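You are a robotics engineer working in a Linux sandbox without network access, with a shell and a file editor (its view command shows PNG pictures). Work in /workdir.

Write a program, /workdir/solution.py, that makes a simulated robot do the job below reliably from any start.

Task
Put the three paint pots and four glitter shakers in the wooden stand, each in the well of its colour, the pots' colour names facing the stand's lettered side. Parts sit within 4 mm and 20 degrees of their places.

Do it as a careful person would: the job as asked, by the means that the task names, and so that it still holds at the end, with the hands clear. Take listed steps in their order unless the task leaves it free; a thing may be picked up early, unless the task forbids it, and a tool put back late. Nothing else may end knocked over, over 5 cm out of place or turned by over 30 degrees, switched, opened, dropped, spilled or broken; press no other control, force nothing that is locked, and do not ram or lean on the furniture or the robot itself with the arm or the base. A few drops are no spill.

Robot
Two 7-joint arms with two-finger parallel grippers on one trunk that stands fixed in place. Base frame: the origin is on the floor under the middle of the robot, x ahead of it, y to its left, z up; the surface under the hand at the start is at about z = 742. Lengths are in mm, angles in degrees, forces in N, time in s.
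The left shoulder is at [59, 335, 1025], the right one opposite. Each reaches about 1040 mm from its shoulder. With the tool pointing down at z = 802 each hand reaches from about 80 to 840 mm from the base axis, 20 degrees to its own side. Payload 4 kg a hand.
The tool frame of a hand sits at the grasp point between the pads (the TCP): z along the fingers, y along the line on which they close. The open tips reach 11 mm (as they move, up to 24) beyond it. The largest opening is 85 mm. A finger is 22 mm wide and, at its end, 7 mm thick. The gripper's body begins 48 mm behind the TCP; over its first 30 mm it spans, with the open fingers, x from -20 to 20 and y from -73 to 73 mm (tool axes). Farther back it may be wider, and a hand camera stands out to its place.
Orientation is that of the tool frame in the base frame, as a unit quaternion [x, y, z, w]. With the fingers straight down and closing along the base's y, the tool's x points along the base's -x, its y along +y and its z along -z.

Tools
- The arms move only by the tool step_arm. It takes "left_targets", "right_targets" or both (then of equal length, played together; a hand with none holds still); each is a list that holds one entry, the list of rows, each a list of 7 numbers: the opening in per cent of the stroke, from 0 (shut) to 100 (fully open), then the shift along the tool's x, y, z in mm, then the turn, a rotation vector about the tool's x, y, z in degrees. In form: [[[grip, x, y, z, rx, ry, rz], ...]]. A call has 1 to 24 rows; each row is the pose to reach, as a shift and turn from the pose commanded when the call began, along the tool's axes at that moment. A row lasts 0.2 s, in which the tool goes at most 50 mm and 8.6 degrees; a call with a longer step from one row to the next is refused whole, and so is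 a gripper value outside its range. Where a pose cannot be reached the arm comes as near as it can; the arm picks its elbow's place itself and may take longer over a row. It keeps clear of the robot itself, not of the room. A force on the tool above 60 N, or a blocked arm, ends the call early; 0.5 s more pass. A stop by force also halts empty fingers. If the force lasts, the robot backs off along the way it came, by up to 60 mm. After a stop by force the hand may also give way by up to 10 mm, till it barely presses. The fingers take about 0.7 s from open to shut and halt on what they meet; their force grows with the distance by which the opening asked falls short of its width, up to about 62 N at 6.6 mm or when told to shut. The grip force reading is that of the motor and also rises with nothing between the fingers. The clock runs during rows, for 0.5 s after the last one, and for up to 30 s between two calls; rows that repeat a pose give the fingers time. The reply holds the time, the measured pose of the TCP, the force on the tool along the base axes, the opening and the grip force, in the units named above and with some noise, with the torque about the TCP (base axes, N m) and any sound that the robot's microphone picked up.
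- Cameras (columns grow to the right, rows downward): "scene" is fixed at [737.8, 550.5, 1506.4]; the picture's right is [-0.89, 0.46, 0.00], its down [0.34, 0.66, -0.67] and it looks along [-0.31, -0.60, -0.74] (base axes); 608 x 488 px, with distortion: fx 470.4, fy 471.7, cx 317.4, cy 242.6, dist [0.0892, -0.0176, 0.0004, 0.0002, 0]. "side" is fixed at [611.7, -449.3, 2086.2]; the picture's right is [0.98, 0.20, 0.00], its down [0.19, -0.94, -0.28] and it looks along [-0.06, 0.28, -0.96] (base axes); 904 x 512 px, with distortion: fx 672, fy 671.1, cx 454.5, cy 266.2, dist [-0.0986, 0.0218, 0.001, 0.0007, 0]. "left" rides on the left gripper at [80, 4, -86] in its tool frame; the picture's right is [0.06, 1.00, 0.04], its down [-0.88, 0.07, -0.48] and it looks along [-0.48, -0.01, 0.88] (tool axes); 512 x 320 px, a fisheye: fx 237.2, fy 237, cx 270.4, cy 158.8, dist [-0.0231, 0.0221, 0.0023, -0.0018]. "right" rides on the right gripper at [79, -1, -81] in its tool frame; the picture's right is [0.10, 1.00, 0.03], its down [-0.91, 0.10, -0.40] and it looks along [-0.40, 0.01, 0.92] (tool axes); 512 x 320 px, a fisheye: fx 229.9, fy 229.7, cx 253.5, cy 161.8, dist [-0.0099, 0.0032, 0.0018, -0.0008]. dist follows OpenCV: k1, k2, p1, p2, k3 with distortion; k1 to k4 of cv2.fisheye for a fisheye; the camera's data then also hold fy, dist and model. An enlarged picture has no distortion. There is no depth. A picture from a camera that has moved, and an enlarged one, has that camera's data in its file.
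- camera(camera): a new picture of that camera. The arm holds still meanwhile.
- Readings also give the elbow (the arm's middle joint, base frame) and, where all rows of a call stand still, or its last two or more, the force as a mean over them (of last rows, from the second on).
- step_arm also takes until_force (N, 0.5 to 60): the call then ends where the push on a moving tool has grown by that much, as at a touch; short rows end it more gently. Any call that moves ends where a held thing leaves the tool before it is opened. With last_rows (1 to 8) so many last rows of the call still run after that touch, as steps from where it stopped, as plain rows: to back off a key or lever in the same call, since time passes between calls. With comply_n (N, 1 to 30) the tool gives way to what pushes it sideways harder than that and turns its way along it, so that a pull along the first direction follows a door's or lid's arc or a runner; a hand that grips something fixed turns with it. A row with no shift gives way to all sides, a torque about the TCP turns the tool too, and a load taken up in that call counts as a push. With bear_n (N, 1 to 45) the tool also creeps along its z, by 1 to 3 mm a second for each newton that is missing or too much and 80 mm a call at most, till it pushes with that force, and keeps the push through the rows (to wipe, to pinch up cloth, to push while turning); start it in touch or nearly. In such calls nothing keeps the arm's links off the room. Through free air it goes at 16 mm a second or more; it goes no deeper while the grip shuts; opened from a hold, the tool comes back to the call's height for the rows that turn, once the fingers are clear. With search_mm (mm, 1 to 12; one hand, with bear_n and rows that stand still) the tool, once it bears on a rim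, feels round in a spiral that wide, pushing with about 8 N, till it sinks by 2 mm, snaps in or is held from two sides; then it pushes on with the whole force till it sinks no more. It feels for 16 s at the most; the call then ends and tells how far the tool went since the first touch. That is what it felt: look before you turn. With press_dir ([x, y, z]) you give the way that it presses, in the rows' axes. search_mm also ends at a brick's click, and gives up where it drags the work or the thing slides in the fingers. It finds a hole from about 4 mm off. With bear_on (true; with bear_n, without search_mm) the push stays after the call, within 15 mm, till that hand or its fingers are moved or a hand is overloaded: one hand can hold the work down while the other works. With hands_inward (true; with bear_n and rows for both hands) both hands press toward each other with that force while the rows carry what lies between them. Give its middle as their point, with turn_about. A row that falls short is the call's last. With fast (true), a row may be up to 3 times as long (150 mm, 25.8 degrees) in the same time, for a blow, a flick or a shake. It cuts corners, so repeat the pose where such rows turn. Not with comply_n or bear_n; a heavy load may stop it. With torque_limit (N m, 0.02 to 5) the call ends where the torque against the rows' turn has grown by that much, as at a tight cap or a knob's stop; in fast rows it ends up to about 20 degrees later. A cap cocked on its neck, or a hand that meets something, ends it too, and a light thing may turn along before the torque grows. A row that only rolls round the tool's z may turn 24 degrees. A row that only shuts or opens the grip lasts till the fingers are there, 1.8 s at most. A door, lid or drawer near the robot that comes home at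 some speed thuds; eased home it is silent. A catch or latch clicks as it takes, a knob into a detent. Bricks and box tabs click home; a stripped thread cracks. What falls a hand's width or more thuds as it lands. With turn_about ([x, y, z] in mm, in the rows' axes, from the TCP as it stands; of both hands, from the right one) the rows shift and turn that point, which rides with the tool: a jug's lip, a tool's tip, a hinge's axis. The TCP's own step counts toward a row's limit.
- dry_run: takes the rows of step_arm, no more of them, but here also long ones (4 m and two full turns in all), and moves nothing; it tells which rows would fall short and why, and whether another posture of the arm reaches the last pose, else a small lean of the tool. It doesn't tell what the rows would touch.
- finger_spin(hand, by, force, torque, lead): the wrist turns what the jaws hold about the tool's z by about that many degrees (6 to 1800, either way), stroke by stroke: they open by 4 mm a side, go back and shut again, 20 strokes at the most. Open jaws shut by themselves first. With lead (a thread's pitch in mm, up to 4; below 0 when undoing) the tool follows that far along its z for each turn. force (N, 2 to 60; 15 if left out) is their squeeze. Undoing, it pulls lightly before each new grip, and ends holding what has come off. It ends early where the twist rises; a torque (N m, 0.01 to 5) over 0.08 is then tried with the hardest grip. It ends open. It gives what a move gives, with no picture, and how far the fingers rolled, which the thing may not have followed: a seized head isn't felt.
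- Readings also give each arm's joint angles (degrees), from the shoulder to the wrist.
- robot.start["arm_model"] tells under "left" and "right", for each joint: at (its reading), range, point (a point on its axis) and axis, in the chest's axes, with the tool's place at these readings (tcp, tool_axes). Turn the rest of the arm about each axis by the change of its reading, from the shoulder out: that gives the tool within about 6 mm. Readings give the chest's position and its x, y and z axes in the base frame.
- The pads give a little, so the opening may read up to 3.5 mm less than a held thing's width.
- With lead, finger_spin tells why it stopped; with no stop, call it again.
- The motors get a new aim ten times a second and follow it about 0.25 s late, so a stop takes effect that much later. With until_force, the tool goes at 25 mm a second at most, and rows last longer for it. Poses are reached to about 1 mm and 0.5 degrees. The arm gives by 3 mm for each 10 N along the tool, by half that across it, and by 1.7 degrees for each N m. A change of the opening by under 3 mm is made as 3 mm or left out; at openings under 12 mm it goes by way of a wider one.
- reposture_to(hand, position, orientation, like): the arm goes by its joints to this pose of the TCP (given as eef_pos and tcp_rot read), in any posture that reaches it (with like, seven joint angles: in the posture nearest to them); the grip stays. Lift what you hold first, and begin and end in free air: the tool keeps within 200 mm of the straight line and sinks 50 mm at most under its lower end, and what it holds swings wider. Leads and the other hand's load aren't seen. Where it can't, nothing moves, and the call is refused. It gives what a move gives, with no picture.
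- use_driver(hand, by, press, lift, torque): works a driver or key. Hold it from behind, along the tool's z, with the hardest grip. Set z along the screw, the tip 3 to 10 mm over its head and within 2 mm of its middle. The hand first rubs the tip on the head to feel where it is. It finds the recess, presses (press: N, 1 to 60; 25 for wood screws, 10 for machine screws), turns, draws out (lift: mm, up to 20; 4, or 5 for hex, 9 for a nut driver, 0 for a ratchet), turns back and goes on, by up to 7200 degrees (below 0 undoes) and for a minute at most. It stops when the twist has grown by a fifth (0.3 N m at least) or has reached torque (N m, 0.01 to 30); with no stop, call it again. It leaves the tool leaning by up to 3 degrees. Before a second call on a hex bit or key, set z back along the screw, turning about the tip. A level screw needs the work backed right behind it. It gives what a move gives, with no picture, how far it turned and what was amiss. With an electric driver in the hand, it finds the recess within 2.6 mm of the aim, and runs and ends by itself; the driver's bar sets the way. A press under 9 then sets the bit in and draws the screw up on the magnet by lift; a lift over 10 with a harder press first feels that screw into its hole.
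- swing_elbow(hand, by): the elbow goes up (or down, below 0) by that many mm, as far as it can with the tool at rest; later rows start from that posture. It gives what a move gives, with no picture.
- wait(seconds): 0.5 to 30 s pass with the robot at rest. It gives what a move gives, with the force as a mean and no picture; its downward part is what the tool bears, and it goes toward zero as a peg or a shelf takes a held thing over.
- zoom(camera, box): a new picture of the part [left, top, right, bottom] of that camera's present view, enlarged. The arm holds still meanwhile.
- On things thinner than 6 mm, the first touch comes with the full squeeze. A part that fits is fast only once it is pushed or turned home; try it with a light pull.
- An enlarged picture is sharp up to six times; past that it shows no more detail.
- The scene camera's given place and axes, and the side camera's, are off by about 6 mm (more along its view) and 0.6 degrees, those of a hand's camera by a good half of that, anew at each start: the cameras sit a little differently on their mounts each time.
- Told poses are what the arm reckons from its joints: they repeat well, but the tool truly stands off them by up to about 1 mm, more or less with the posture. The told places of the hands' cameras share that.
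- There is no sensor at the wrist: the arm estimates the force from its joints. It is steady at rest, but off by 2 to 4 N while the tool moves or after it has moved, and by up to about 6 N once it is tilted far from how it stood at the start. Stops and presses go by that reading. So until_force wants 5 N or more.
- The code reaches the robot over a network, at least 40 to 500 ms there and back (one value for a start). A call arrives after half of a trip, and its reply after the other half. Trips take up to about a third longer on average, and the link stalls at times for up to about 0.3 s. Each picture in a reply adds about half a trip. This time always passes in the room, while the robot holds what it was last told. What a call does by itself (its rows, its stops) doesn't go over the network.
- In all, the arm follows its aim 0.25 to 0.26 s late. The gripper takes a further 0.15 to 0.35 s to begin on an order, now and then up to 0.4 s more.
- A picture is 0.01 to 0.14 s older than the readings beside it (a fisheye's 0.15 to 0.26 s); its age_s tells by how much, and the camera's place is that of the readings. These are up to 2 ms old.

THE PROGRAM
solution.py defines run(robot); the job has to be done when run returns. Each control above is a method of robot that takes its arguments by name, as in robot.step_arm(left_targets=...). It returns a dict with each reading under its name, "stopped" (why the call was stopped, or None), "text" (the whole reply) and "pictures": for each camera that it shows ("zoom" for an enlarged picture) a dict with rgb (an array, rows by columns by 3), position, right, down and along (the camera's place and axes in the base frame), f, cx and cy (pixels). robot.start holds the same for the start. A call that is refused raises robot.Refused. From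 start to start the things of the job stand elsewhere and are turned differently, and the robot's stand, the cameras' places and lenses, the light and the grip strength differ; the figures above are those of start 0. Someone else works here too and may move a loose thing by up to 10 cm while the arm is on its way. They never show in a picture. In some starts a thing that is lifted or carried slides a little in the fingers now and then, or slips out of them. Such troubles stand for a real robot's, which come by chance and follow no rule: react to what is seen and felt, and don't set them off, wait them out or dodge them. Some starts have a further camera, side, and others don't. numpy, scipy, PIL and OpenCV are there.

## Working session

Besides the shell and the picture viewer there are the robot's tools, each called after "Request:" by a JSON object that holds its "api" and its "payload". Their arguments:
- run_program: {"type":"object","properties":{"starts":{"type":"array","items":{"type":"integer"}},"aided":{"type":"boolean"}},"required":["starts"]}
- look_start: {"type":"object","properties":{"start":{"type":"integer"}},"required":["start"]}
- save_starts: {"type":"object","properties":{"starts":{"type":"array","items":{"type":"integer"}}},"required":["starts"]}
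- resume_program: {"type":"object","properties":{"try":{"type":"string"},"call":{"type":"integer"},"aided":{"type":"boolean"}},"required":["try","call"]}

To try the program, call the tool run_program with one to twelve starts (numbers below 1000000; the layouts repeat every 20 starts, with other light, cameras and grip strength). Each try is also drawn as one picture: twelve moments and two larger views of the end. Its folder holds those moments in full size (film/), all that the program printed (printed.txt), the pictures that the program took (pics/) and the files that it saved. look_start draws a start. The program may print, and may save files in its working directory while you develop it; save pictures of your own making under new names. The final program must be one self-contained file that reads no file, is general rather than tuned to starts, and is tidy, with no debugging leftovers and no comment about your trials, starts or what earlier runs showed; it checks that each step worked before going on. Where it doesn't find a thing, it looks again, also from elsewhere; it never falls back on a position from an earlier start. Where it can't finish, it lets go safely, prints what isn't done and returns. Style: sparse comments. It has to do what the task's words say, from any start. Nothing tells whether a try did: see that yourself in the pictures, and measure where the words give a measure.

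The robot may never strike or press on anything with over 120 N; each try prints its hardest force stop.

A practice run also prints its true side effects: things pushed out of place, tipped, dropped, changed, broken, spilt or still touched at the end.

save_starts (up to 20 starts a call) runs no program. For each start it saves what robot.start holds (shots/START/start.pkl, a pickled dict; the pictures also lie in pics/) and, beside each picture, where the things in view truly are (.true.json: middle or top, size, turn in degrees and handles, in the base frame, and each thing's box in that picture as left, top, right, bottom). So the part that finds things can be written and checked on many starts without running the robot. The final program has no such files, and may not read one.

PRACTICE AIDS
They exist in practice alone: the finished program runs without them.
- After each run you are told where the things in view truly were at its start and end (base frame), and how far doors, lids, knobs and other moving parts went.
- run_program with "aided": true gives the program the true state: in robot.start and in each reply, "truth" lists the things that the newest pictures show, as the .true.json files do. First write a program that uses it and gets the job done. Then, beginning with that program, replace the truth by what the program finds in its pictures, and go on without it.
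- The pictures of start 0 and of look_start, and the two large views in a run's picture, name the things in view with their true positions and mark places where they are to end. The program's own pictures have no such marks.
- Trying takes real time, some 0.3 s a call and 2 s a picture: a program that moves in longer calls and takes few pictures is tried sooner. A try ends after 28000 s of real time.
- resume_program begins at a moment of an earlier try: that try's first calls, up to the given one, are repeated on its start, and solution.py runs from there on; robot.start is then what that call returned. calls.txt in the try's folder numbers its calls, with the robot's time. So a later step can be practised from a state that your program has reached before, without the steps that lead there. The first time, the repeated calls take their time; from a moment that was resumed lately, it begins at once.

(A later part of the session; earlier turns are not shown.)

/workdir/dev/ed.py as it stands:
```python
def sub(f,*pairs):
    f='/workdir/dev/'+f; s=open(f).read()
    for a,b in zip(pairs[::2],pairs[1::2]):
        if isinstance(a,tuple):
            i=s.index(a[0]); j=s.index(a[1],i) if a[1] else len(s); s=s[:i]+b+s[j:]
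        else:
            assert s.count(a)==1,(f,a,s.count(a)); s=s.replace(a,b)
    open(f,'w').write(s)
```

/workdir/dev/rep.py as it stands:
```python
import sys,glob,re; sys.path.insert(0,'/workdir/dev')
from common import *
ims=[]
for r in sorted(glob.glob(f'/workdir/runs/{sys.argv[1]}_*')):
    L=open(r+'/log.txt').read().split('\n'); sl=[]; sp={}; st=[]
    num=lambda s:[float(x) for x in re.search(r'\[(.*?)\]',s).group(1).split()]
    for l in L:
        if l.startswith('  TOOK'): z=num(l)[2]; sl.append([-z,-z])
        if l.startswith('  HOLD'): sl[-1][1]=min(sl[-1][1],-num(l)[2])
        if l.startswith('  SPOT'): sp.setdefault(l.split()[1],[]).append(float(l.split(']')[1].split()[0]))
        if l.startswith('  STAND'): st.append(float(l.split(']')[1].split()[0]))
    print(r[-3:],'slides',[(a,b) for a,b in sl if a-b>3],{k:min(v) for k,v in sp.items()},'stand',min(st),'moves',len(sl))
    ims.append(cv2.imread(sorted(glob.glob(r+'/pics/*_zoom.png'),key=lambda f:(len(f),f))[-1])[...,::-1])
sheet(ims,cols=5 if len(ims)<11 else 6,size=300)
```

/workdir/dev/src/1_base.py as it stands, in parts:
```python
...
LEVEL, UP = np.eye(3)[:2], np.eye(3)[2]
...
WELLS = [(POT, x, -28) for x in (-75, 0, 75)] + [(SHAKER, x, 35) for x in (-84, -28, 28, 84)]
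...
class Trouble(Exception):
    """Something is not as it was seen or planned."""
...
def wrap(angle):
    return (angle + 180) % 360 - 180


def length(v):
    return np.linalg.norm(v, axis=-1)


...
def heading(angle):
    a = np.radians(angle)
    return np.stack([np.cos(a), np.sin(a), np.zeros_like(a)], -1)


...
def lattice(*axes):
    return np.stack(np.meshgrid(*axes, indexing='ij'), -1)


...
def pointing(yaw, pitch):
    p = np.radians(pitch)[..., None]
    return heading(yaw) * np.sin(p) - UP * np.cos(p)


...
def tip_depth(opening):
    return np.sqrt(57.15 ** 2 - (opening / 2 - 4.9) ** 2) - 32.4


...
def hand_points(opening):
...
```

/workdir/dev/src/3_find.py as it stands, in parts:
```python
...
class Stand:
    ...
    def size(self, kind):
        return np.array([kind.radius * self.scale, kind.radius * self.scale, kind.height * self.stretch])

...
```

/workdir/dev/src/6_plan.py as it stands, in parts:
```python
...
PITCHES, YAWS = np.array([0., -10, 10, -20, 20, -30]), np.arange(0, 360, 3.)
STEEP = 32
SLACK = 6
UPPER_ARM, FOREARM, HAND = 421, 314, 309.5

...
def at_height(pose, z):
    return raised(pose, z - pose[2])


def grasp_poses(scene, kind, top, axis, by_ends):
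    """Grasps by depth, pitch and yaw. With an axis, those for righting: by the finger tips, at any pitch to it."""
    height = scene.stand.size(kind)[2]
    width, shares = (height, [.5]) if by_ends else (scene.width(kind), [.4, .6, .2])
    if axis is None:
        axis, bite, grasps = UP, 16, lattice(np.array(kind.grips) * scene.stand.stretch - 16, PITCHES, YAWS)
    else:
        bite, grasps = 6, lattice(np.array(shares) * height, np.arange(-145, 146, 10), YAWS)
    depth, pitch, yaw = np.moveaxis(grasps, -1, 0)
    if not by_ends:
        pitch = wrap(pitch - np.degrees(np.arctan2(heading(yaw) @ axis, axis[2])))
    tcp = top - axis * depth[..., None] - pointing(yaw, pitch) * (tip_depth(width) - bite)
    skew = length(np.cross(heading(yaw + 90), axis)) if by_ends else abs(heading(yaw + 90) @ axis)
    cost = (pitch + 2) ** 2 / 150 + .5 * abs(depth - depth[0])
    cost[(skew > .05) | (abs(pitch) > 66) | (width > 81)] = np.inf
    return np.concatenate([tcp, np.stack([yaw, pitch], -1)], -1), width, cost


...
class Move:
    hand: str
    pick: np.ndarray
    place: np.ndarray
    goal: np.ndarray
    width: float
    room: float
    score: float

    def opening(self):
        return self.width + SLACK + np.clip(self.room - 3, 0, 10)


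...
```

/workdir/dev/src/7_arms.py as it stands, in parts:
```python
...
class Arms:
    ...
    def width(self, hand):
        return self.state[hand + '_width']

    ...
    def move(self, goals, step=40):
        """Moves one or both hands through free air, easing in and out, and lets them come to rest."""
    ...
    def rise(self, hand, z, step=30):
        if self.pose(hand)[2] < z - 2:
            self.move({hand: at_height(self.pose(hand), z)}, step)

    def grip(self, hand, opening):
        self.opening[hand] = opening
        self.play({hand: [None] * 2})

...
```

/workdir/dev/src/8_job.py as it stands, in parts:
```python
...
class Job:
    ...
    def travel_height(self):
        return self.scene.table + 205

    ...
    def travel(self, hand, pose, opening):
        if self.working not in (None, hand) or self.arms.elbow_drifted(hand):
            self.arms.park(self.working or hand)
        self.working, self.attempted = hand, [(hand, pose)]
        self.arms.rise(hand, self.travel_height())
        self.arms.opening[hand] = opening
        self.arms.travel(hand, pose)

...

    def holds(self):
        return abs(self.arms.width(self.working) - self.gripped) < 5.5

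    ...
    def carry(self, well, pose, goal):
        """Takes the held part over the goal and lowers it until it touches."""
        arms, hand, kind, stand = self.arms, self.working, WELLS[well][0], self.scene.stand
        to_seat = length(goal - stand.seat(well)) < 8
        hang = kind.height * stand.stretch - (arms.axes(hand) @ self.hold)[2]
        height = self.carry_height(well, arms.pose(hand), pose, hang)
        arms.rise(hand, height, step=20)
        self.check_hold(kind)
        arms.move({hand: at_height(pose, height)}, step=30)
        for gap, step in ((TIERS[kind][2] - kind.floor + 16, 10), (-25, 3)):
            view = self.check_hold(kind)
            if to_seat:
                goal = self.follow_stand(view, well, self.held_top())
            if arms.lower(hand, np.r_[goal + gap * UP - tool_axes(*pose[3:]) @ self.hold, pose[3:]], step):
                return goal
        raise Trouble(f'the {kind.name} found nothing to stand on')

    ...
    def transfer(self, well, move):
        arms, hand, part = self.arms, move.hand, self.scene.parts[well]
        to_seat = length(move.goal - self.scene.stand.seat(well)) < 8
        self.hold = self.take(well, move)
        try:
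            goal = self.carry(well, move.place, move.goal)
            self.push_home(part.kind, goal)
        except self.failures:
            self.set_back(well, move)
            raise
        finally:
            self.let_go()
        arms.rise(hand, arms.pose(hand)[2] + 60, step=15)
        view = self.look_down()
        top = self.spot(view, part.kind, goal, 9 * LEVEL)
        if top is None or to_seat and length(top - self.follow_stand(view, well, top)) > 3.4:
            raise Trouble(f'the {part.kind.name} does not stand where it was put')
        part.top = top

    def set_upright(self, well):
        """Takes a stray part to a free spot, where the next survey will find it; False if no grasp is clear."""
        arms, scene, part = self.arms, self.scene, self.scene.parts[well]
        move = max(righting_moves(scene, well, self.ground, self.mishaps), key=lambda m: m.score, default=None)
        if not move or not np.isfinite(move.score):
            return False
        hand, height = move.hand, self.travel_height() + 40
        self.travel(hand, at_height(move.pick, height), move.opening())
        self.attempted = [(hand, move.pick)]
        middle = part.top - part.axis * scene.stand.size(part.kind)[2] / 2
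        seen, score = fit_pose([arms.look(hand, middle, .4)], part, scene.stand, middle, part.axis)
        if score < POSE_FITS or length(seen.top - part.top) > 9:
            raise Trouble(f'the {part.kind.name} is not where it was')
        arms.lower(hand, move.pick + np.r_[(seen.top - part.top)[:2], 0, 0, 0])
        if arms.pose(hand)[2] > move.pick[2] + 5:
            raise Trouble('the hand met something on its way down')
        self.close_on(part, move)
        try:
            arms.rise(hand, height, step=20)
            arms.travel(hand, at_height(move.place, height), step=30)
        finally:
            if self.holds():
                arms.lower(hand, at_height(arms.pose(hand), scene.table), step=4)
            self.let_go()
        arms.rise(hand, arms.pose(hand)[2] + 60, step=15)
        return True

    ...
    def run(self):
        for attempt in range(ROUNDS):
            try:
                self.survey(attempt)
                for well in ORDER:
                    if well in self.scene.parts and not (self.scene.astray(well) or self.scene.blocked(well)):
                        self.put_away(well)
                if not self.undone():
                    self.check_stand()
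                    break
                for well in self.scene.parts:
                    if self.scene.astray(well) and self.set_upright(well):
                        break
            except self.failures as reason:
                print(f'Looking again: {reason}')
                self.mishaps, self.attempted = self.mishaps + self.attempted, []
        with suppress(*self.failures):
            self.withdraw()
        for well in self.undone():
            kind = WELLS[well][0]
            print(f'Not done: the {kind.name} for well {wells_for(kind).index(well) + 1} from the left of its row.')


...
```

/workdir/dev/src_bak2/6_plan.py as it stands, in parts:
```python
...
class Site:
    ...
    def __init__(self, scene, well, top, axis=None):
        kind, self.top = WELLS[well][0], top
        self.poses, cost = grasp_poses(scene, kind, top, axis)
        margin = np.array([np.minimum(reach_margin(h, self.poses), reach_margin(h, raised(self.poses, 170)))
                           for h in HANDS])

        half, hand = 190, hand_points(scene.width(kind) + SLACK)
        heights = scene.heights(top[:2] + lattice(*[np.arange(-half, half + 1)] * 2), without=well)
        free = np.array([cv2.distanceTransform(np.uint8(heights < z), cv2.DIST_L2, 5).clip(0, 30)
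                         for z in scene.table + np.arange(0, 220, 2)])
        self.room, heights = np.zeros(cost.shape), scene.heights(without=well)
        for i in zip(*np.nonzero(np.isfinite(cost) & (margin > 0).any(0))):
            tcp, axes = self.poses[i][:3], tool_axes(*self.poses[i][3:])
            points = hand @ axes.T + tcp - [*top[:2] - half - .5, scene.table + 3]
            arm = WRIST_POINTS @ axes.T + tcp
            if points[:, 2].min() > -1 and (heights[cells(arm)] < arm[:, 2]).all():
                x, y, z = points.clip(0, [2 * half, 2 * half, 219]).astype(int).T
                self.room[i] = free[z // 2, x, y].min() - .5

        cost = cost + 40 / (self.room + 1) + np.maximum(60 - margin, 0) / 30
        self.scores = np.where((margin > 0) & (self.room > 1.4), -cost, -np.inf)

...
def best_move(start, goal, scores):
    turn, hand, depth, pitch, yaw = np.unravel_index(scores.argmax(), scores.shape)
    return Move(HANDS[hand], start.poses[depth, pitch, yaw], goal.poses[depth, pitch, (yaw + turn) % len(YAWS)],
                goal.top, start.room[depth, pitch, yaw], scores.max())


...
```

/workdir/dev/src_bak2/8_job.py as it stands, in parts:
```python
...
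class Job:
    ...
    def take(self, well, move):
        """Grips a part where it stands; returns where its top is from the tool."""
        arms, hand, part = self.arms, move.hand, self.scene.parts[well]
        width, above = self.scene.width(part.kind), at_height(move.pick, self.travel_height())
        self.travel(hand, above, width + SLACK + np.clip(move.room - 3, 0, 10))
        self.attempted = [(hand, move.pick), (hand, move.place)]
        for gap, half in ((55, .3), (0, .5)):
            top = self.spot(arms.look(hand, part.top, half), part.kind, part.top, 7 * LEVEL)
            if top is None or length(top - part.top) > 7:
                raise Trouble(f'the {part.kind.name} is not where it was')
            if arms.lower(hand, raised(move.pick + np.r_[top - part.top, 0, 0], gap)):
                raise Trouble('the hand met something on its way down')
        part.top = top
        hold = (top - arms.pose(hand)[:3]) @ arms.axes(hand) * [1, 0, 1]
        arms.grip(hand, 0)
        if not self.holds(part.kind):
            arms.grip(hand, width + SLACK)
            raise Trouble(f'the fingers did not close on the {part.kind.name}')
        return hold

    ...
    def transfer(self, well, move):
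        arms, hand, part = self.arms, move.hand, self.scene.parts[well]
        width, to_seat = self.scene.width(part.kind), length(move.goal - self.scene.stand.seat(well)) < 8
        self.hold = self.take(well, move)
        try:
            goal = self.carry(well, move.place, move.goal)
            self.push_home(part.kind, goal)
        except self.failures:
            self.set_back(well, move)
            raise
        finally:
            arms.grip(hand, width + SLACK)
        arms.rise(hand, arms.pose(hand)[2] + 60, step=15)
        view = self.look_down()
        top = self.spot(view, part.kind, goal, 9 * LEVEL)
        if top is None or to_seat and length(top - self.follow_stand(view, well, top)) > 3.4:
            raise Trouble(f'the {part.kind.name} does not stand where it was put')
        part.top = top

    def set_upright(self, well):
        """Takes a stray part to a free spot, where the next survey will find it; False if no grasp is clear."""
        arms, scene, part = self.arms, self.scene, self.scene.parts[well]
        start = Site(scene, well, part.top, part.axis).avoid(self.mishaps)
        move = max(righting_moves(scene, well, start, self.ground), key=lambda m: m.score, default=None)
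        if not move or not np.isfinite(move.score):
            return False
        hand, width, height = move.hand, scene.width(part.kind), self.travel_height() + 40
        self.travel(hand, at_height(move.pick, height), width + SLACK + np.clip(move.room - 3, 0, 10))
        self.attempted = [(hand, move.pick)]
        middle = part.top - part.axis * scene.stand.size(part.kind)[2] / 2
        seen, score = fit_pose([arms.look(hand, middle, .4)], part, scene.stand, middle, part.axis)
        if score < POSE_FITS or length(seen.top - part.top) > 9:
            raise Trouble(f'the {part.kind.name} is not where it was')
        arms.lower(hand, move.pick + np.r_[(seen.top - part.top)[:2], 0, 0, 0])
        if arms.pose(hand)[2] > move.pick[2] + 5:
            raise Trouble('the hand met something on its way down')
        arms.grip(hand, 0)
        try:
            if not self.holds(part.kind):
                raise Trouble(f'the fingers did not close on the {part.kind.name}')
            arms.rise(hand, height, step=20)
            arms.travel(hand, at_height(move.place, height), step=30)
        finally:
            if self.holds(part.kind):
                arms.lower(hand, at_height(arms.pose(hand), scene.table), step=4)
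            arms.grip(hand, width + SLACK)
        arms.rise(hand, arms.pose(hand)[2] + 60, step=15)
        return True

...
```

View /workdir/dev/a.png

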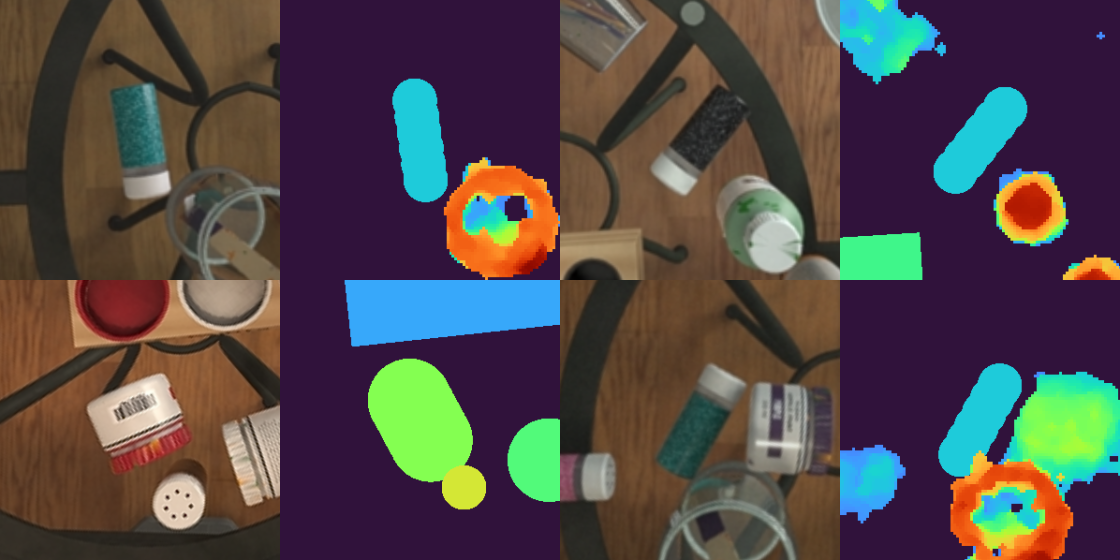

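```bash
cd /workdir/dev; python3 rep.py 016 | cut -c1-150; python3 rep.py 014 | cut -c1-150; rm -rf src; cp -r src_bak2 src; python3 - <<'E'
from ed import sub
sub('src/6_plan.py',
('''    """Grasps by depth, pitch and yaw.''','''    cost = (pitch + 2)'''),'''    """Grasps by depth, pitch and yaw, and their costs. With an axis, those for righting, at any pitch to it."""
    if axis is None:
        axis, grasps = UP, lattice(np.array(kind.grips) * scene.stand.stretch - BITE, PITCHES, YAWS)
    else:
        grasps = lattice(np.array([.45, .68, .25]) * scene.stand.size(kind)[2], np.arange(-145, 146, 10), YAWS)
    depth, pitch, yaw = np.moveaxis(grasps, -1, 0)
    pitch = wrap(pitch - np.degrees(np.arctan2(heading(yaw) @ axis, axis[2])))
    pads, along = top - axis * depth[..., None], pointing(yaw, pitch)
    to_table = (pads[..., 2] - scene.table - 2.5 - 11 * length(along[..., :2])) / np.maximum(-along[..., 2], .1)
    tcp = pads - along * (tip_depth(scene.width(kind)) - to_table.clip(4, BITE))[..., None]
''',
'SLACK = 6\n','SLACK, BITE = 6, 16\n',
'''    room: float
    score: float
''','''    opening: float
    score: float
''',
"goal.top, start.room[depth, pitch, yaw], scores.max())","goal.top, start.opening + np.clip(start.room[depth, pitch, yaw] - 3, 0, 10), scores.max())",
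'''        kind, self.top = WELLS[well][0], top
''','''        kind = WELLS[well][0]
        self.top, self.opening = top, scene.width(kind) + SLACK
''',
"hand_points(scene.width(kind) + SLACK)","hand_points(self.opening)")
sub('src/8_job.py',
'''        width, above = self.scene.width(part.kind), at_height(move.pick, self.travel_height())
        self.travel(hand, above, width + SLACK + np.clip(move.room - 3, 0, 10))
''','''        self.travel(hand, at_height(move.pick, self.travel_height()), move.opening)
''',
('''        arms.grip(hand, 0)
        if not self.holds(part.kind):
            arms.grip''','''    def holds('''),'''        self.close_on(part.kind)
        return hold

    def close_on(self, kind):
        self.arms.grip(self.working, 0)
        if not self.holds(kind):
            self.let_go(kind)
            raise Trouble(f'the fingers did not close on the {kind.name}')

    def let_go(self, kind):
        self.arms.grip(self.working, self.scene.width(kind) + SLACK)

''',
"width, to_seat = self.scene.width(part.kind), length(","to_seat = length(",
'''        finally:
            arms.grip(hand, width + SLACK)''','''        finally:
            self.let_go(part.kind)''',
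('''        hand, width, height = move.hand''','''        self.attempted = [(hand, move.pick)]
'''),'''        hand, height = move.hand, self.travel_height() + 40
        self.travel(hand, at_height(move.pick, height), move.opening)
''',
('''        arms.grip(hand, 0)
        try:''','''            arms.rise(hand, height, step=20)
            arms.travel'''),'''        self.close_on(part.kind)
        try:
''',
"            arms.grip(hand, width + SLACK)\n","            self.let_go(part.kind)\n")
E
sed -i 's/m\.room/m.opening/g' hook.py; grep -h -A1 "TOOK" ../runs/016_start347/log.txt | head -0; grep -hE "TOOK|HOLD" ../runs/016_start347/log.txt | sed 's/  */ /g' | tr '\n' ';' | cut -c1-1200
```

```text
342 slides [] {'take': 0.61, 'check_hold': 0.49, 'transfer': 0.53} stand 0.45 moves 8
343 slides [] {'take': 0.62, 'check_hold': 0.51, 'transfer': 0.58, 'check_stand': 0.62} stand 0.51 moves 9
347 slides [] {'take': 0.61, 'check_hold': 0.45, 'transfer': 0.53, 'check_stand': 0.6} stand 0.43 moves 10
348 slides [] {'take': 0.64, 'check_hold': 0.46, 'transfer': 0.56} stand 0.49 moves 9
352 slides [] {'take': 0.62, 'check_hold': 0.44, 'transfer': 0.49, 'check_stand': 0.63} stand 0.47 moves 10
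359 slides [] {'take': 0.65, 'check_hold': 0.51, 'transfer': 0.57, 'check_stand': 0.55} stand 0.42 moves 10
320 slides [] {'take': 0.65, 'check_hold': 0.49, 'transfer': 0.64, 'check_stand': 0.6} stand 0.44 moves 11
322 slides [(11.2, 7.1)] {'take': 0.57, 'check_hold': 0.49, 'transfer': 0.56} stand 0.51 moves 8
323 slides [(12.0, 1.9)] {'take': 0.64, 'check_hold': 0.53, 'transfer': 0.59} stand 0.52 moves 8
325 slides [(11.7, -7.2)] {'take': 0.63, 'check_hold': 0.56, 'transfer': 0.61, 'check_stand': 0.62} stand 0.44 moves 10
329 slides [] {'take': 0.64, 'check_hold': 0.39, 'transfer': 0.56, 'check_stand': 0.62} stand 0.43 moves 10
332 slides [] {'take': 0.62, 'check_hold': 0.51, 'transfer': 0.59} stand 0.48 moves 10
 TOOK [ -0.2 0. -10.1]; HOLD pot [-0.2 -0.4 -9.1] 62.90; HOLD pot [-0.2 -0.2 -9.4] 62.90; HOLD pot [-0.2 -0.1 -9.4] 62.90; HOLD pot [-0.2 -0.4 -9.7] 62.90; TOOK [ 1.9 -0. -9.6]; HOLD pot [ 2. -0.1 -9.7] 62.90; HOLD pot [ 1.9 -0.1 -9.3] 62.90; HOLD pot [ 1.8 -0.2 -9. ] 62.90; HOLD pot [ 1.8 -0.1 -9. ] 62.90; TOOK [ 0. 0. -10.6]; HOLD pot [ 0. 0. -9.6] 62.90; TOOK [ -0.1 0. -10.2]; HOLD pot [-0.1 -0.5 -9.3] 62.90; HOLD pot [-0.1 -0.2 -9.5] 62.90; HOLD pot [-0.1 -0.1 -9.2] 62.90; HOLD pot [-0.1 -0.3 -9.4] 62.90; TOOK [ 2.6 0. -10.2]; HOLD pot [ 2.5 0.2 -9.8] 62.90; HOLD pot [ 2.6 -0.3 -10. ] 62.90; HOLD pot [ 2.6 -0.1 -10.2] 62.90; HOLD pot [ 2.6 0.3 -10.2] 62.90; TOOK [ 7.7 -0. -6.3]; HOLD shaker [ 9.5 0.4 -9.5] 33.60; HOLD shaker [ 9.5 0.4 -9.4] 33.60; HOLD shaker [ 9.4 0.3 -9.3] 33.60; HOLD shaker [ 9.5 0.5 -9.3] 33.60; TOOK [ 5.4 -0. -6.7]; HOLD shaker [ 5.3 -0.2 -6.4] 34.00; HOLD shaker [ 5.8 -0.2 -7.6] 33.60; HOLD shaker [ 6. -0.2 -8.3] 33.60; HOLD shaker [ 5.8 -0. -7.7] 33.60; TOOK [ 2.7 -0. -7.9]; HOLD shaker [ 2.6 -0.1 -7.6] 34.00; HOLD shaker [ 2.8 -0.3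 -8.2] 33.60; HOLD shaker [ 2.7 -0.2 -8. ] 33.60; HOLD shaker [ 2.7 -0.3 -8.1] 33.60; TOOK [ 5. -0. -7.]; TOOK [ 4.7 0. -6.6
```

```bash
cd /workdir; awk 'length>120' dev/src/*.py; wc -l dev/src/*.py; cat dev/build.sh; cat dev/t24.py; ls runs | tail -5
```

```text
  134 dev/src/1_base.py
  158 dev/src/2_views.py
  135 dev/src/3_find.py
  192 dev/src/4_parts.py
  100 dev/src/5_scene.py
  164 dev/src/6_plan.py
  161 dev/src/7_arms.py
  330 dev/src/8_job.py
 1374 total
cd /workdir; if [ "$1" = final ]; then cat dev/src/*.py > solution.py; else cat dev/src/*.py dev/hook.py $1 > solution.py; fi; python3 -c "import solution" && wc -l solution.py; rm -rf __pycache__
from ev import *
for s in map(int,sys.argv[1:]):
    sc,V,H,st,T,T0=scene3(s,1); col=[well_colour(sc.views,sc.stand,w) for w in range(7)]
    t0=time.time(); P=find_parts(V,H,st,col); print(s,{w:p.top.round() for w,p in P.items()}); F=find_fallen(V,H,st,P,sc); P.update(F); sn=Scene(V,H,st,P,sc); print('time',time.time()-t0)
    ground=[p.top[:2] for p in sc.parts.values()]+[st.seat(w)[:2] for w in ORDER]
    for w,p in sc.parts.items():
        n=min([n for n in T0 if n.startswith('pot of') or n.endswith('shaker')],key=lambda n:length(p.top[:2]-T0[n]['centre'][:2]),default=None); t=T.get(n,{'centre':[0,0,0]})
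        if w not in P: print('  ',w,n,'missing',t['centre']); continue
        q=P[w]; mid=q.top-q.axis*p.kind.height*st.stretch/2
        print('  ',w,n,mid.round(),(mid-t['centre']).round(),round(np.degrees(np.arccos(q.axis[2]))),round(bearing(q.axis)),'astray' if sn.astray(w) else '','blocked' if sn.blocked(w) else '')
        if sn.astray(w):
            t0=time.time(); M=righting_moves(sn,w,Site(sn,w,q.top,q.axis),ground); m=max(M,key=lambda m:m.score); print('       ',len(M),m.hand,m.pick.round(),m.place.round(),m.room,round(m.score,1),round(time.time()-t0))
016_start343
016_start347
016_start348
016_start352
016_start359
```

```bash
cd /workdir; cat dev/src/6*.py dev/src/7*.py
```

```text
# ---------------------------------------------------------------- planning

PITCHES, YAWS = np.array([0., -10, 10, -20, 20, -30]), np.arange(0, 360, 3.)
STEEP = 32
SLACK, BITE = 6, 16
UPPER_ARM, FOREARM, HAND = 421, 314, 309.5


def shoulder(hand):
    return np.array([60., 330 * SIDE[hand], 1025])


def wrist(hand, poses):
    """The wrist's place as seen from the shoulder."""
    return poses[..., :3] - HAND * pointing(poses[..., 3], poses[..., 4]) - shoulder(hand)


def wrist_margin(w, yaw, pitch):
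    """Above 0 where a steeply pitched hand neither straightens the wrist nor bends or rolls it to its stops."""
    cosine = (length(w) ** 2 + FOREARM ** 2 - UPPER_ARM ** 2) / (2 * FOREARM * length(w))
    forearm = pointing(bearing(w), np.degrees(np.arccos(-unit(w)[..., 2]) - np.arccos(cosine.clip(-1, 1))))
    x, y, z = ((forearm * a).sum(-1) for a in (pointing(yaw, pitch - 90), heading(yaw + 90), pointing(yaw, pitch)))
    bend, roll = np.degrees([np.arctan2(np.hypot(x, y), z), np.arctan2(abs(y), x)])
    return np.minimum.reduce([3 * (112 - bend), 3 * (168 - roll), 300 * np.maximum(abs(y) - .3, .7 - z),
                              660 - length(w[..., :2])])


def reach_margin(hand, poses):
    """Above 0 where the joints stay within their ranges and the wrist clear of the trunk and the parked arm."""
    w = wrist(hand, poses)
    last_joint = 3 * (abs(wrap(poses[..., 3] - bearing(w))) - 25)
    other_shoulder = length(w[..., :2] + [0, 2 * shoulder(hand)[1]]) - 300
    steep = np.where(abs(poses[..., 4]) > STEEP, wrist_margin(w, poses[..., 3], poses[..., 4]), np.inf)
    return np.minimum.reduce([length(w[..., :2]) - 270, 720 - length(w), last_joint, steep,
                              w[..., 0] - 170, 620 + w[..., 1] * SIDE[hand], other_shoulder])


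def raised(pose, by):
    return pose + [0, 0, by, 0, 0]


def at_height(pose, z):
    return raised(pose, z - pose[2])


def grasp_poses(scene, kind, top, axis):
    """Grasps by depth, pitch and yaw, and their costs. With an axis, those for righting, at any pitch to it."""
    if axis is None:
        axis, grasps = UP, lattice(np.array(kind.grips) * scene.stand.stretch - BITE, PITCHES, YAWS)
    else:
        grasps = lattice(np.array([.45, .68, .25]) * scene.stand.size(kind)[2], np.arange(-145, 146, 10), YAWS)
    depth, pitch, yaw = np.moveaxis(grasps, -1, 0)
    pitch = wrap(pitch - np.degrees(np.arctan2(heading(yaw) @ axis, axis[2])))
    pads, along = top - axis * depth[..., None], pointing(yaw, pitch)
    to_table = (pads[..., 2] - scene.table - 2.5 - 11 * length(along[..., :2])) / np.maximum(-along[..., 2], .1)
    tcp = pads - along * (tip_depth(scene.width(kind)) - to_table.clip(4, BITE))[..., None]
    cost = (pitch + 2) ** 2 / 150 + .5 * abs(depth - depth[0])
    cost[(abs(heading(yaw + 90) @ axis) > .05) | (abs(pitch) > 66)] = np.inf
    return np.concatenate([tcp, np.stack([yaw, pitch], -1)], -1), cost


class Site:
    """All grasps of a part whose top is at one place, scored by hand, depth, pitch and yaw."""

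    def __init__(self, scene, well, top, axis=None):
        kind = WELLS[well][0]
        self.top, self.opening = top, scene.width(kind) + SLACK
        self.poses, cost = grasp_poses(scene, kind, top, axis)
        margin = np.array([np.minimum(reach_margin(h, self.poses), reach_margin(h, raised(self.poses, 170)))
                           for h in HANDS])

        half, hand = 190, hand_points(self.opening)
        heights = scene.heights(top[:2] + lattice(*[np.arange(-half, half + 1)] * 2), without=well)
        free = np.array([cv2.distanceTransform(np.uint8(heights < z), cv2.DIST_L2, 5).clip(0, 30)
                         for z in scene.table + np.arange(0, 220, 2)])
        self.room, heights = np.zeros(cost.shape), scene.heights(without=well)
        for i in zip(*np.nonzero(np.isfinite(cost) & (margin > 0).any(0))):
            tcp, axes = self.poses[i][:3], tool_axes(*self.poses[i][3:])
            points = hand @ axes.T + tcp - [*top[:2] - half - .5, scene.table + 3]
            arm = WRIST_POINTS @ axes.T + tcp
            if points[:, 2].min() > -1 and (heights[cells(arm)] < arm[:, 2]).all():
                x, y, z = points.clip(0, [2 * half, 2 * half, 219]).astype(int).T
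                self.room[i] = free[z // 2, x, y].min() - .5

        cost = cost + 40 / (self.room + 1) + np.maximum(60 - margin, 0) / 30
        self.scores = np.where((margin > 0) & (self.room > 1.4), -cost, -np.inf)

    def avoid(self, mishaps):
        """Marks down the hands and, more so, the grasps that have gone wrong here."""
        for hand, pose in mishaps:
            if length(self.top[:2] - pose[:2]) < 20:
                self.scores[HANDS.index(hand)] -= 2 + 8 * (length(wrap((self.poses - pose)[..., 3:])) < 25)
        return self


@dataclass
class Move:
    hand: str
    pick: np.ndarray
    place: np.ndarray
    goal: np.ndarray
    opening: float
    score: float


def scores_by_turn(start, goal):
    return np.array([start.scores + np.roll(goal.scores, -k, -1) - abs(wrap(turn)) / 200
                     for k, turn in enumerate(YAWS)])


def best_move(start, goal, scores):
    turn, hand, depth, pitch, yaw = np.unravel_index(scores.argmax(), scores.shape)
    return Move(HANDS[hand], start.poses[depth, pitch, yaw], goal.poses[depth, pitch, (yaw + turn) % len(YAWS)],
                goal.top, start.opening + np.clip(start.room[depth, pitch, yaw] - 3, 0, 10), scores.max())


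def turn_scores(turns, wanted):
    if wanted is None:
        return np.zeros_like(turns)
    miss = abs(wrap(turns - wanted))
    return np.where(miss < 5, -.1 * miss ** 2, -np.inf)


def direct_move(start, seat, turn):
    return best_move(start, seat, (scores_by_turn(start, seat).T + turn_scores(YAWS, turn)).T)


def free_spots(scene, well, ground, count=6):
    """Roomy spots between places where things were seen to stand, as the glass top itself does not show."""
    room = cv2.distanceTransform(np.uint8(scene.heights(without=well) < scene.table), cv2.DIST_L2, 5) * CELL
    stretch = np.max([length(PLACES - shoulder(hand)[:2]) for hand in HANDS], 0)
    merit = np.minimum(room, 90) - .1 * np.maximum(stretch - 620, 0)
    merit[(Delaunay(ground).find_simplex(PLACES) < 0) | (room < WELLS[well][0].radius + 12)] = -np.inf
    spots = []
    while len(spots) < count and np.isfinite(merit.max()):
        spots.append(PLACES[np.unravel_index(merit.argmax(), GRID)])
        merit[length(PLACES - spots[-1]) < 80] = -np.inf
    return spots


def relay_moves(scene, well, start, seat, turn, ground):
    """First legs of ways to the seat by a free spot, where the part is taken anew."""
    for spot in free_spots(scene, well, ground):
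        stop = Site(scene, well, np.r_[spot, scene.stand.z(WELLS[well][0].height)])
        onward = scores_by_turn(stop, seat).max((1, 2, 3, 4))
        onward = (onward + turn_scores(YAWS[:, None] + YAWS, turn)).max(1)
        onward = ndimage.minimum_filter1d(onward, 3, mode='wrap') - 5
        yield best_move(start, stop, (scores_by_turn(start, stop).T + onward).T)


def righting_moves(scene, well, start, ground):
    """Moves that stand a stray part up at a free spot; failing that, moves that lay it down so that one will do."""
    kind = WELLS[well][0]
    ends = [Site(scene, well, np.r_[spot, scene.stand.z(kind.height)], UP) for spot in free_spots(scene, well, ground)]
    moves = [direct_move(start, end, None) for end in ends]
    while ends and max(move.score for move in moves) < -55:
        end = ends.pop(0)
        for axis in heading(np.arange(0, 360, 45.)):
            stop = Site(scene, well, np.r_[end.top[:2], scene.table + kind.radius] + axis * kind.height / 2, axis)
            moves.append(direct_move(start, stop, None))
            moves[-1].score += direct_move(stop, end, None).score - 20
    return moves


# ---------------------------------------------------------------- the arms

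CAMERA = np.array([80., 0, -83])


def camera_pose(eye, yaw, pitch):
    return np.r_[eye - tool_axes(yaw, pitch) @ CAMERA, yaw, pitch]


def turn_between(axes, other):
    return Rotation.from_matrix(axes.T @ other).as_rotvec(degrees=True)


def route(hand, start, goal, shares):
    """Poses along the straight line, bent where the wrist would pass close to the shoulder or out of reach."""
    poses = start + np.outer(shares, goal - start)
    w, ends = wrist(hand, poses), wrist(hand, np.array([start, goal]))
    least = np.interp(shares, [0, 1], np.minimum(length(ends[:, :2]), 420))
    most = np.sqrt(np.interp(shares, [0, 1], np.maximum(length(ends), 700)) ** 2 - w[:, 2] ** 2)
    poses[:, :2] += unit(w[:, :2]) * np.clip(length(w[:, :2]), least, most)[:, None] - w[:, :2]
    return poses


class Arms:
    def __init__(self, robot):
        self.robot, self.state = robot, robot.start
        self.opening = dict.fromkeys(HANDS, 85.)
        self.aim = {hand: (self.pose(hand)[:3], self.axes(hand)) for hand in HANDS}
        self.mounts = None

    def axes(self, hand):
        return Rotation.from_quat(self.state[hand + '_tcp_rot']).as_matrix()

    def pose(self, hand):
        _, y, z = self.axes(hand).T
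        yaw = bearing(y) - 90
        return np.r_[self.state[hand + '_eef_pos'], yaw, np.degrees(np.arctan2(z @ heading(yaw), -z[2]))]

    def width(self, hand):
        return self.state[hand + '_width']

    def joints(self, hand):
        return self.state[hand + '_joint angles']

    def miss(self, hand, goal):
        d = goal - self.pose(hand)
        return max(length(d[:3]), length(wrap(d[3:])))

    def unwound(self, hand, goal):
        """The same pose, with its yaw counted the way round that keeps the last joint in range."""
        now = self.pose(hand)
        swing = wrap(bearing(wrist(hand, goal)) - bearing(wrist(hand, now)))
        middle = now[3] + swing + SIDE[hand] * self.joints(hand)[6]
        return np.r_[goal[:3], middle + wrap(goal[3] - middle), goal[4]]

    def play(self, paths, **options):
        """Rows count from the commanded pose, which is not told; it is tracked here and drawn toward the readings."""
        targets, ends = {}, {}
        for hand, path in paths.items():
            place, axes = self.aim[hand]
            frames = [self.aim[hand] if pose is None else (pose[:3], tool_axes(*pose[3:])) for pose in path]
            grip = min(self.opening[hand] / .85, 100)
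            rows = [[grip, *((p - place) @ axes), *turn_between(axes, a)] for p, a in frames]
            targets[hand + '_targets'], ends[hand] = [np.array(rows).tolist()], frames[-1]
        self.state = self.robot.step_arm(**targets, **options)
        for hand, (place, axes) in ends.items():
            shift, turn = self.pose(hand)[:3] - place, turn_between(axes, self.axes(hand))
            gain = 1 if self.state['stopped'] else np.clip(max(length(shift) / 2.5, length(turn) / 1.5), .3, 1)
            self.aim[hand] = place + gain * shift, axes @ spin(gain * turn)
        return self.state['stopped']

    def move(self, goals, step=40):
        """Moves one or both hands through free air, easing in and out, and lets them come to rest."""
        ends = {hand: (self.pose(hand), self.unwound(hand, np.array(goal, float))) for hand, goal in goals.items()}
        for count in itertools.count(1):
            speeds = np.minimum(np.minimum(np.arange(count), np.arange(count)[::-1]) + 1, 3)
            shares = np.r_[0, speeds.cumsum() / speeds.sum(), 1, 1]
            paths = {hand: route(hand, *ends[hand], shares) for hand in ends}
            steps = np.diff(list(paths.values()), axis=1)
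            if length(steps[..., :3]).max() <= step and length(steps[..., 3:]).max() <= 7.5:
                break
        for first in range(1, len(shares), 24):
            stretch = {hand: path[first:first + 24] for hand, path in paths.items()}
            if self.play(stretch):
                raise Trouble(f'a move was stopped: {self.state["stopped"]}')
            if any(self.miss(hand, poses[-1]) > 9 for hand, poses in stretch.items()):
                raise Trouble('an arm fell short of its pose')

    def travel(self, hand, goal, step=40):
        """A steeply pitched hand goes by way of upright poses, so that its wrist does not wind up."""
        for pose in (self.pose(hand), goal):
            if abs(pose[4]) > STEEP:
                self.move({hand: np.r_[(wrist(hand, pose) + shoulder(hand))[:2], pose[2:4], 0]}, step)
        self.move({hand: goal}, step)

    def settle(self, hand, goal):
        for _ in range(2):
            if self.miss(hand, goal) > .8:
                self.move({hand: goal}, step=10)

    def lower(self, hand, goal, step=10, force=8):
        """Lines up over the goal and goes straight down to it; True if it touched something on the way."""
        start = at_height(goal, self.pose(hand)[2])
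        self.settle(hand, start)
        count = int(abs(goal[2] - start[2]) / step) + 1
        path = np.linspace(start, goal, count + 1)
        return any(self.play({hand: path[i:i + 24]}, until_force=force) for i in range(1, count + 1, 24))

    def rise(self, hand, z, step=30):
        if self.pose(hand)[2] < z - 2:
            self.move({hand: at_height(self.pose(hand), z)}, step)

    def grip(self, hand, opening):
        self.opening[hand] = opening
        self.play({hand: [None] * 2})

    def press(self, hand, **options):
        self.play({hand: [None] * 5}, bear_n=8, press_dir=(-UP @ self.axes(hand)).tolist(), **options)

    def elbow_drifted(self, hand):
        return abs(self.joints(hand)[2]) > 35

    def park(self, hand):
        """Takes the hand up and aside, with the elbow straight up."""
        goal = np.array([470, 500 * SIDE[hand], 1060, 100 * SIDE[hand], 0.])
        with suppress(Trouble):
            self.rise(hand, 1000)
        if self.pose(hand)[2] < 940:
            raise Trouble(f'the {hand} hand could not be lifted')
        with suppress(Trouble):
            self.travel(hand, goal)
        if self.elbow_drifted(hand) or self.miss(hand, goal) > 9:
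            swing = bearing(wrist(hand, goal))
            self.state = self.robot.reposture_to(
                hand=hand, position=goal[:3].tolist(),
                orientation=Rotation.from_matrix(tool_axes(*goal[3:])).as_quat().tolist(),
                like=[-swing * SIDE[hand], 30, 0, 80, 0, 70, wrap(SIDE[hand] * (180 + swing - goal[3]))])
            self.aim[hand] = self.pose(hand)[:3], self.axes(hand)

    def look(self, hand, point, half):
        """An enlarged picture around this point; half is the tangent of half its field."""
        start = self.robot.start
        camera = start['pictures'][hand]
        in_tool = (point - self.pose(hand)[:3]) @ self.axes(hand)
        as_at_start = Rotation.from_quat(start[hand + '_tcp_rot']).apply(in_tool) + start[hand + '_eef_pos']
        ray = as_at_start - camera['position']
        x, y, depth = (ray @ camera[axis] for axis in ('right', 'down', 'along'))
        spots = np.c_[x / depth + np.array([-half, 0, half]), np.full(3, y / depth + 1e-6)]
        angle = np.arctan(length(spots))
        bent = angle * np.polyval([*camera['dist'][::-1], 1], angle ** 2)
        u, v = (unit(spots) * bent[:, None] * [camera['f'], camera['fy']] + [camera['cx'], camera['cy']]).T
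        rows, columns = camera['rgb'].shape[:2]
        v = int(np.clip(v.mean(), 9, rows - 9))
        box = [int(np.clip(u[0], 0, columns - 40)), v - 8, int(np.clip(u[2], 40, columns)), v + 8]
        picture = self.robot.zoom(camera=hand, box=box)['pictures']['zoom']
        view = View(picture, hand, self.pose(hand)[:3], self.axes(hand), self.width(hand))
        if self.mounts:
            view.correct(self.mounts[hand])
        return view
```

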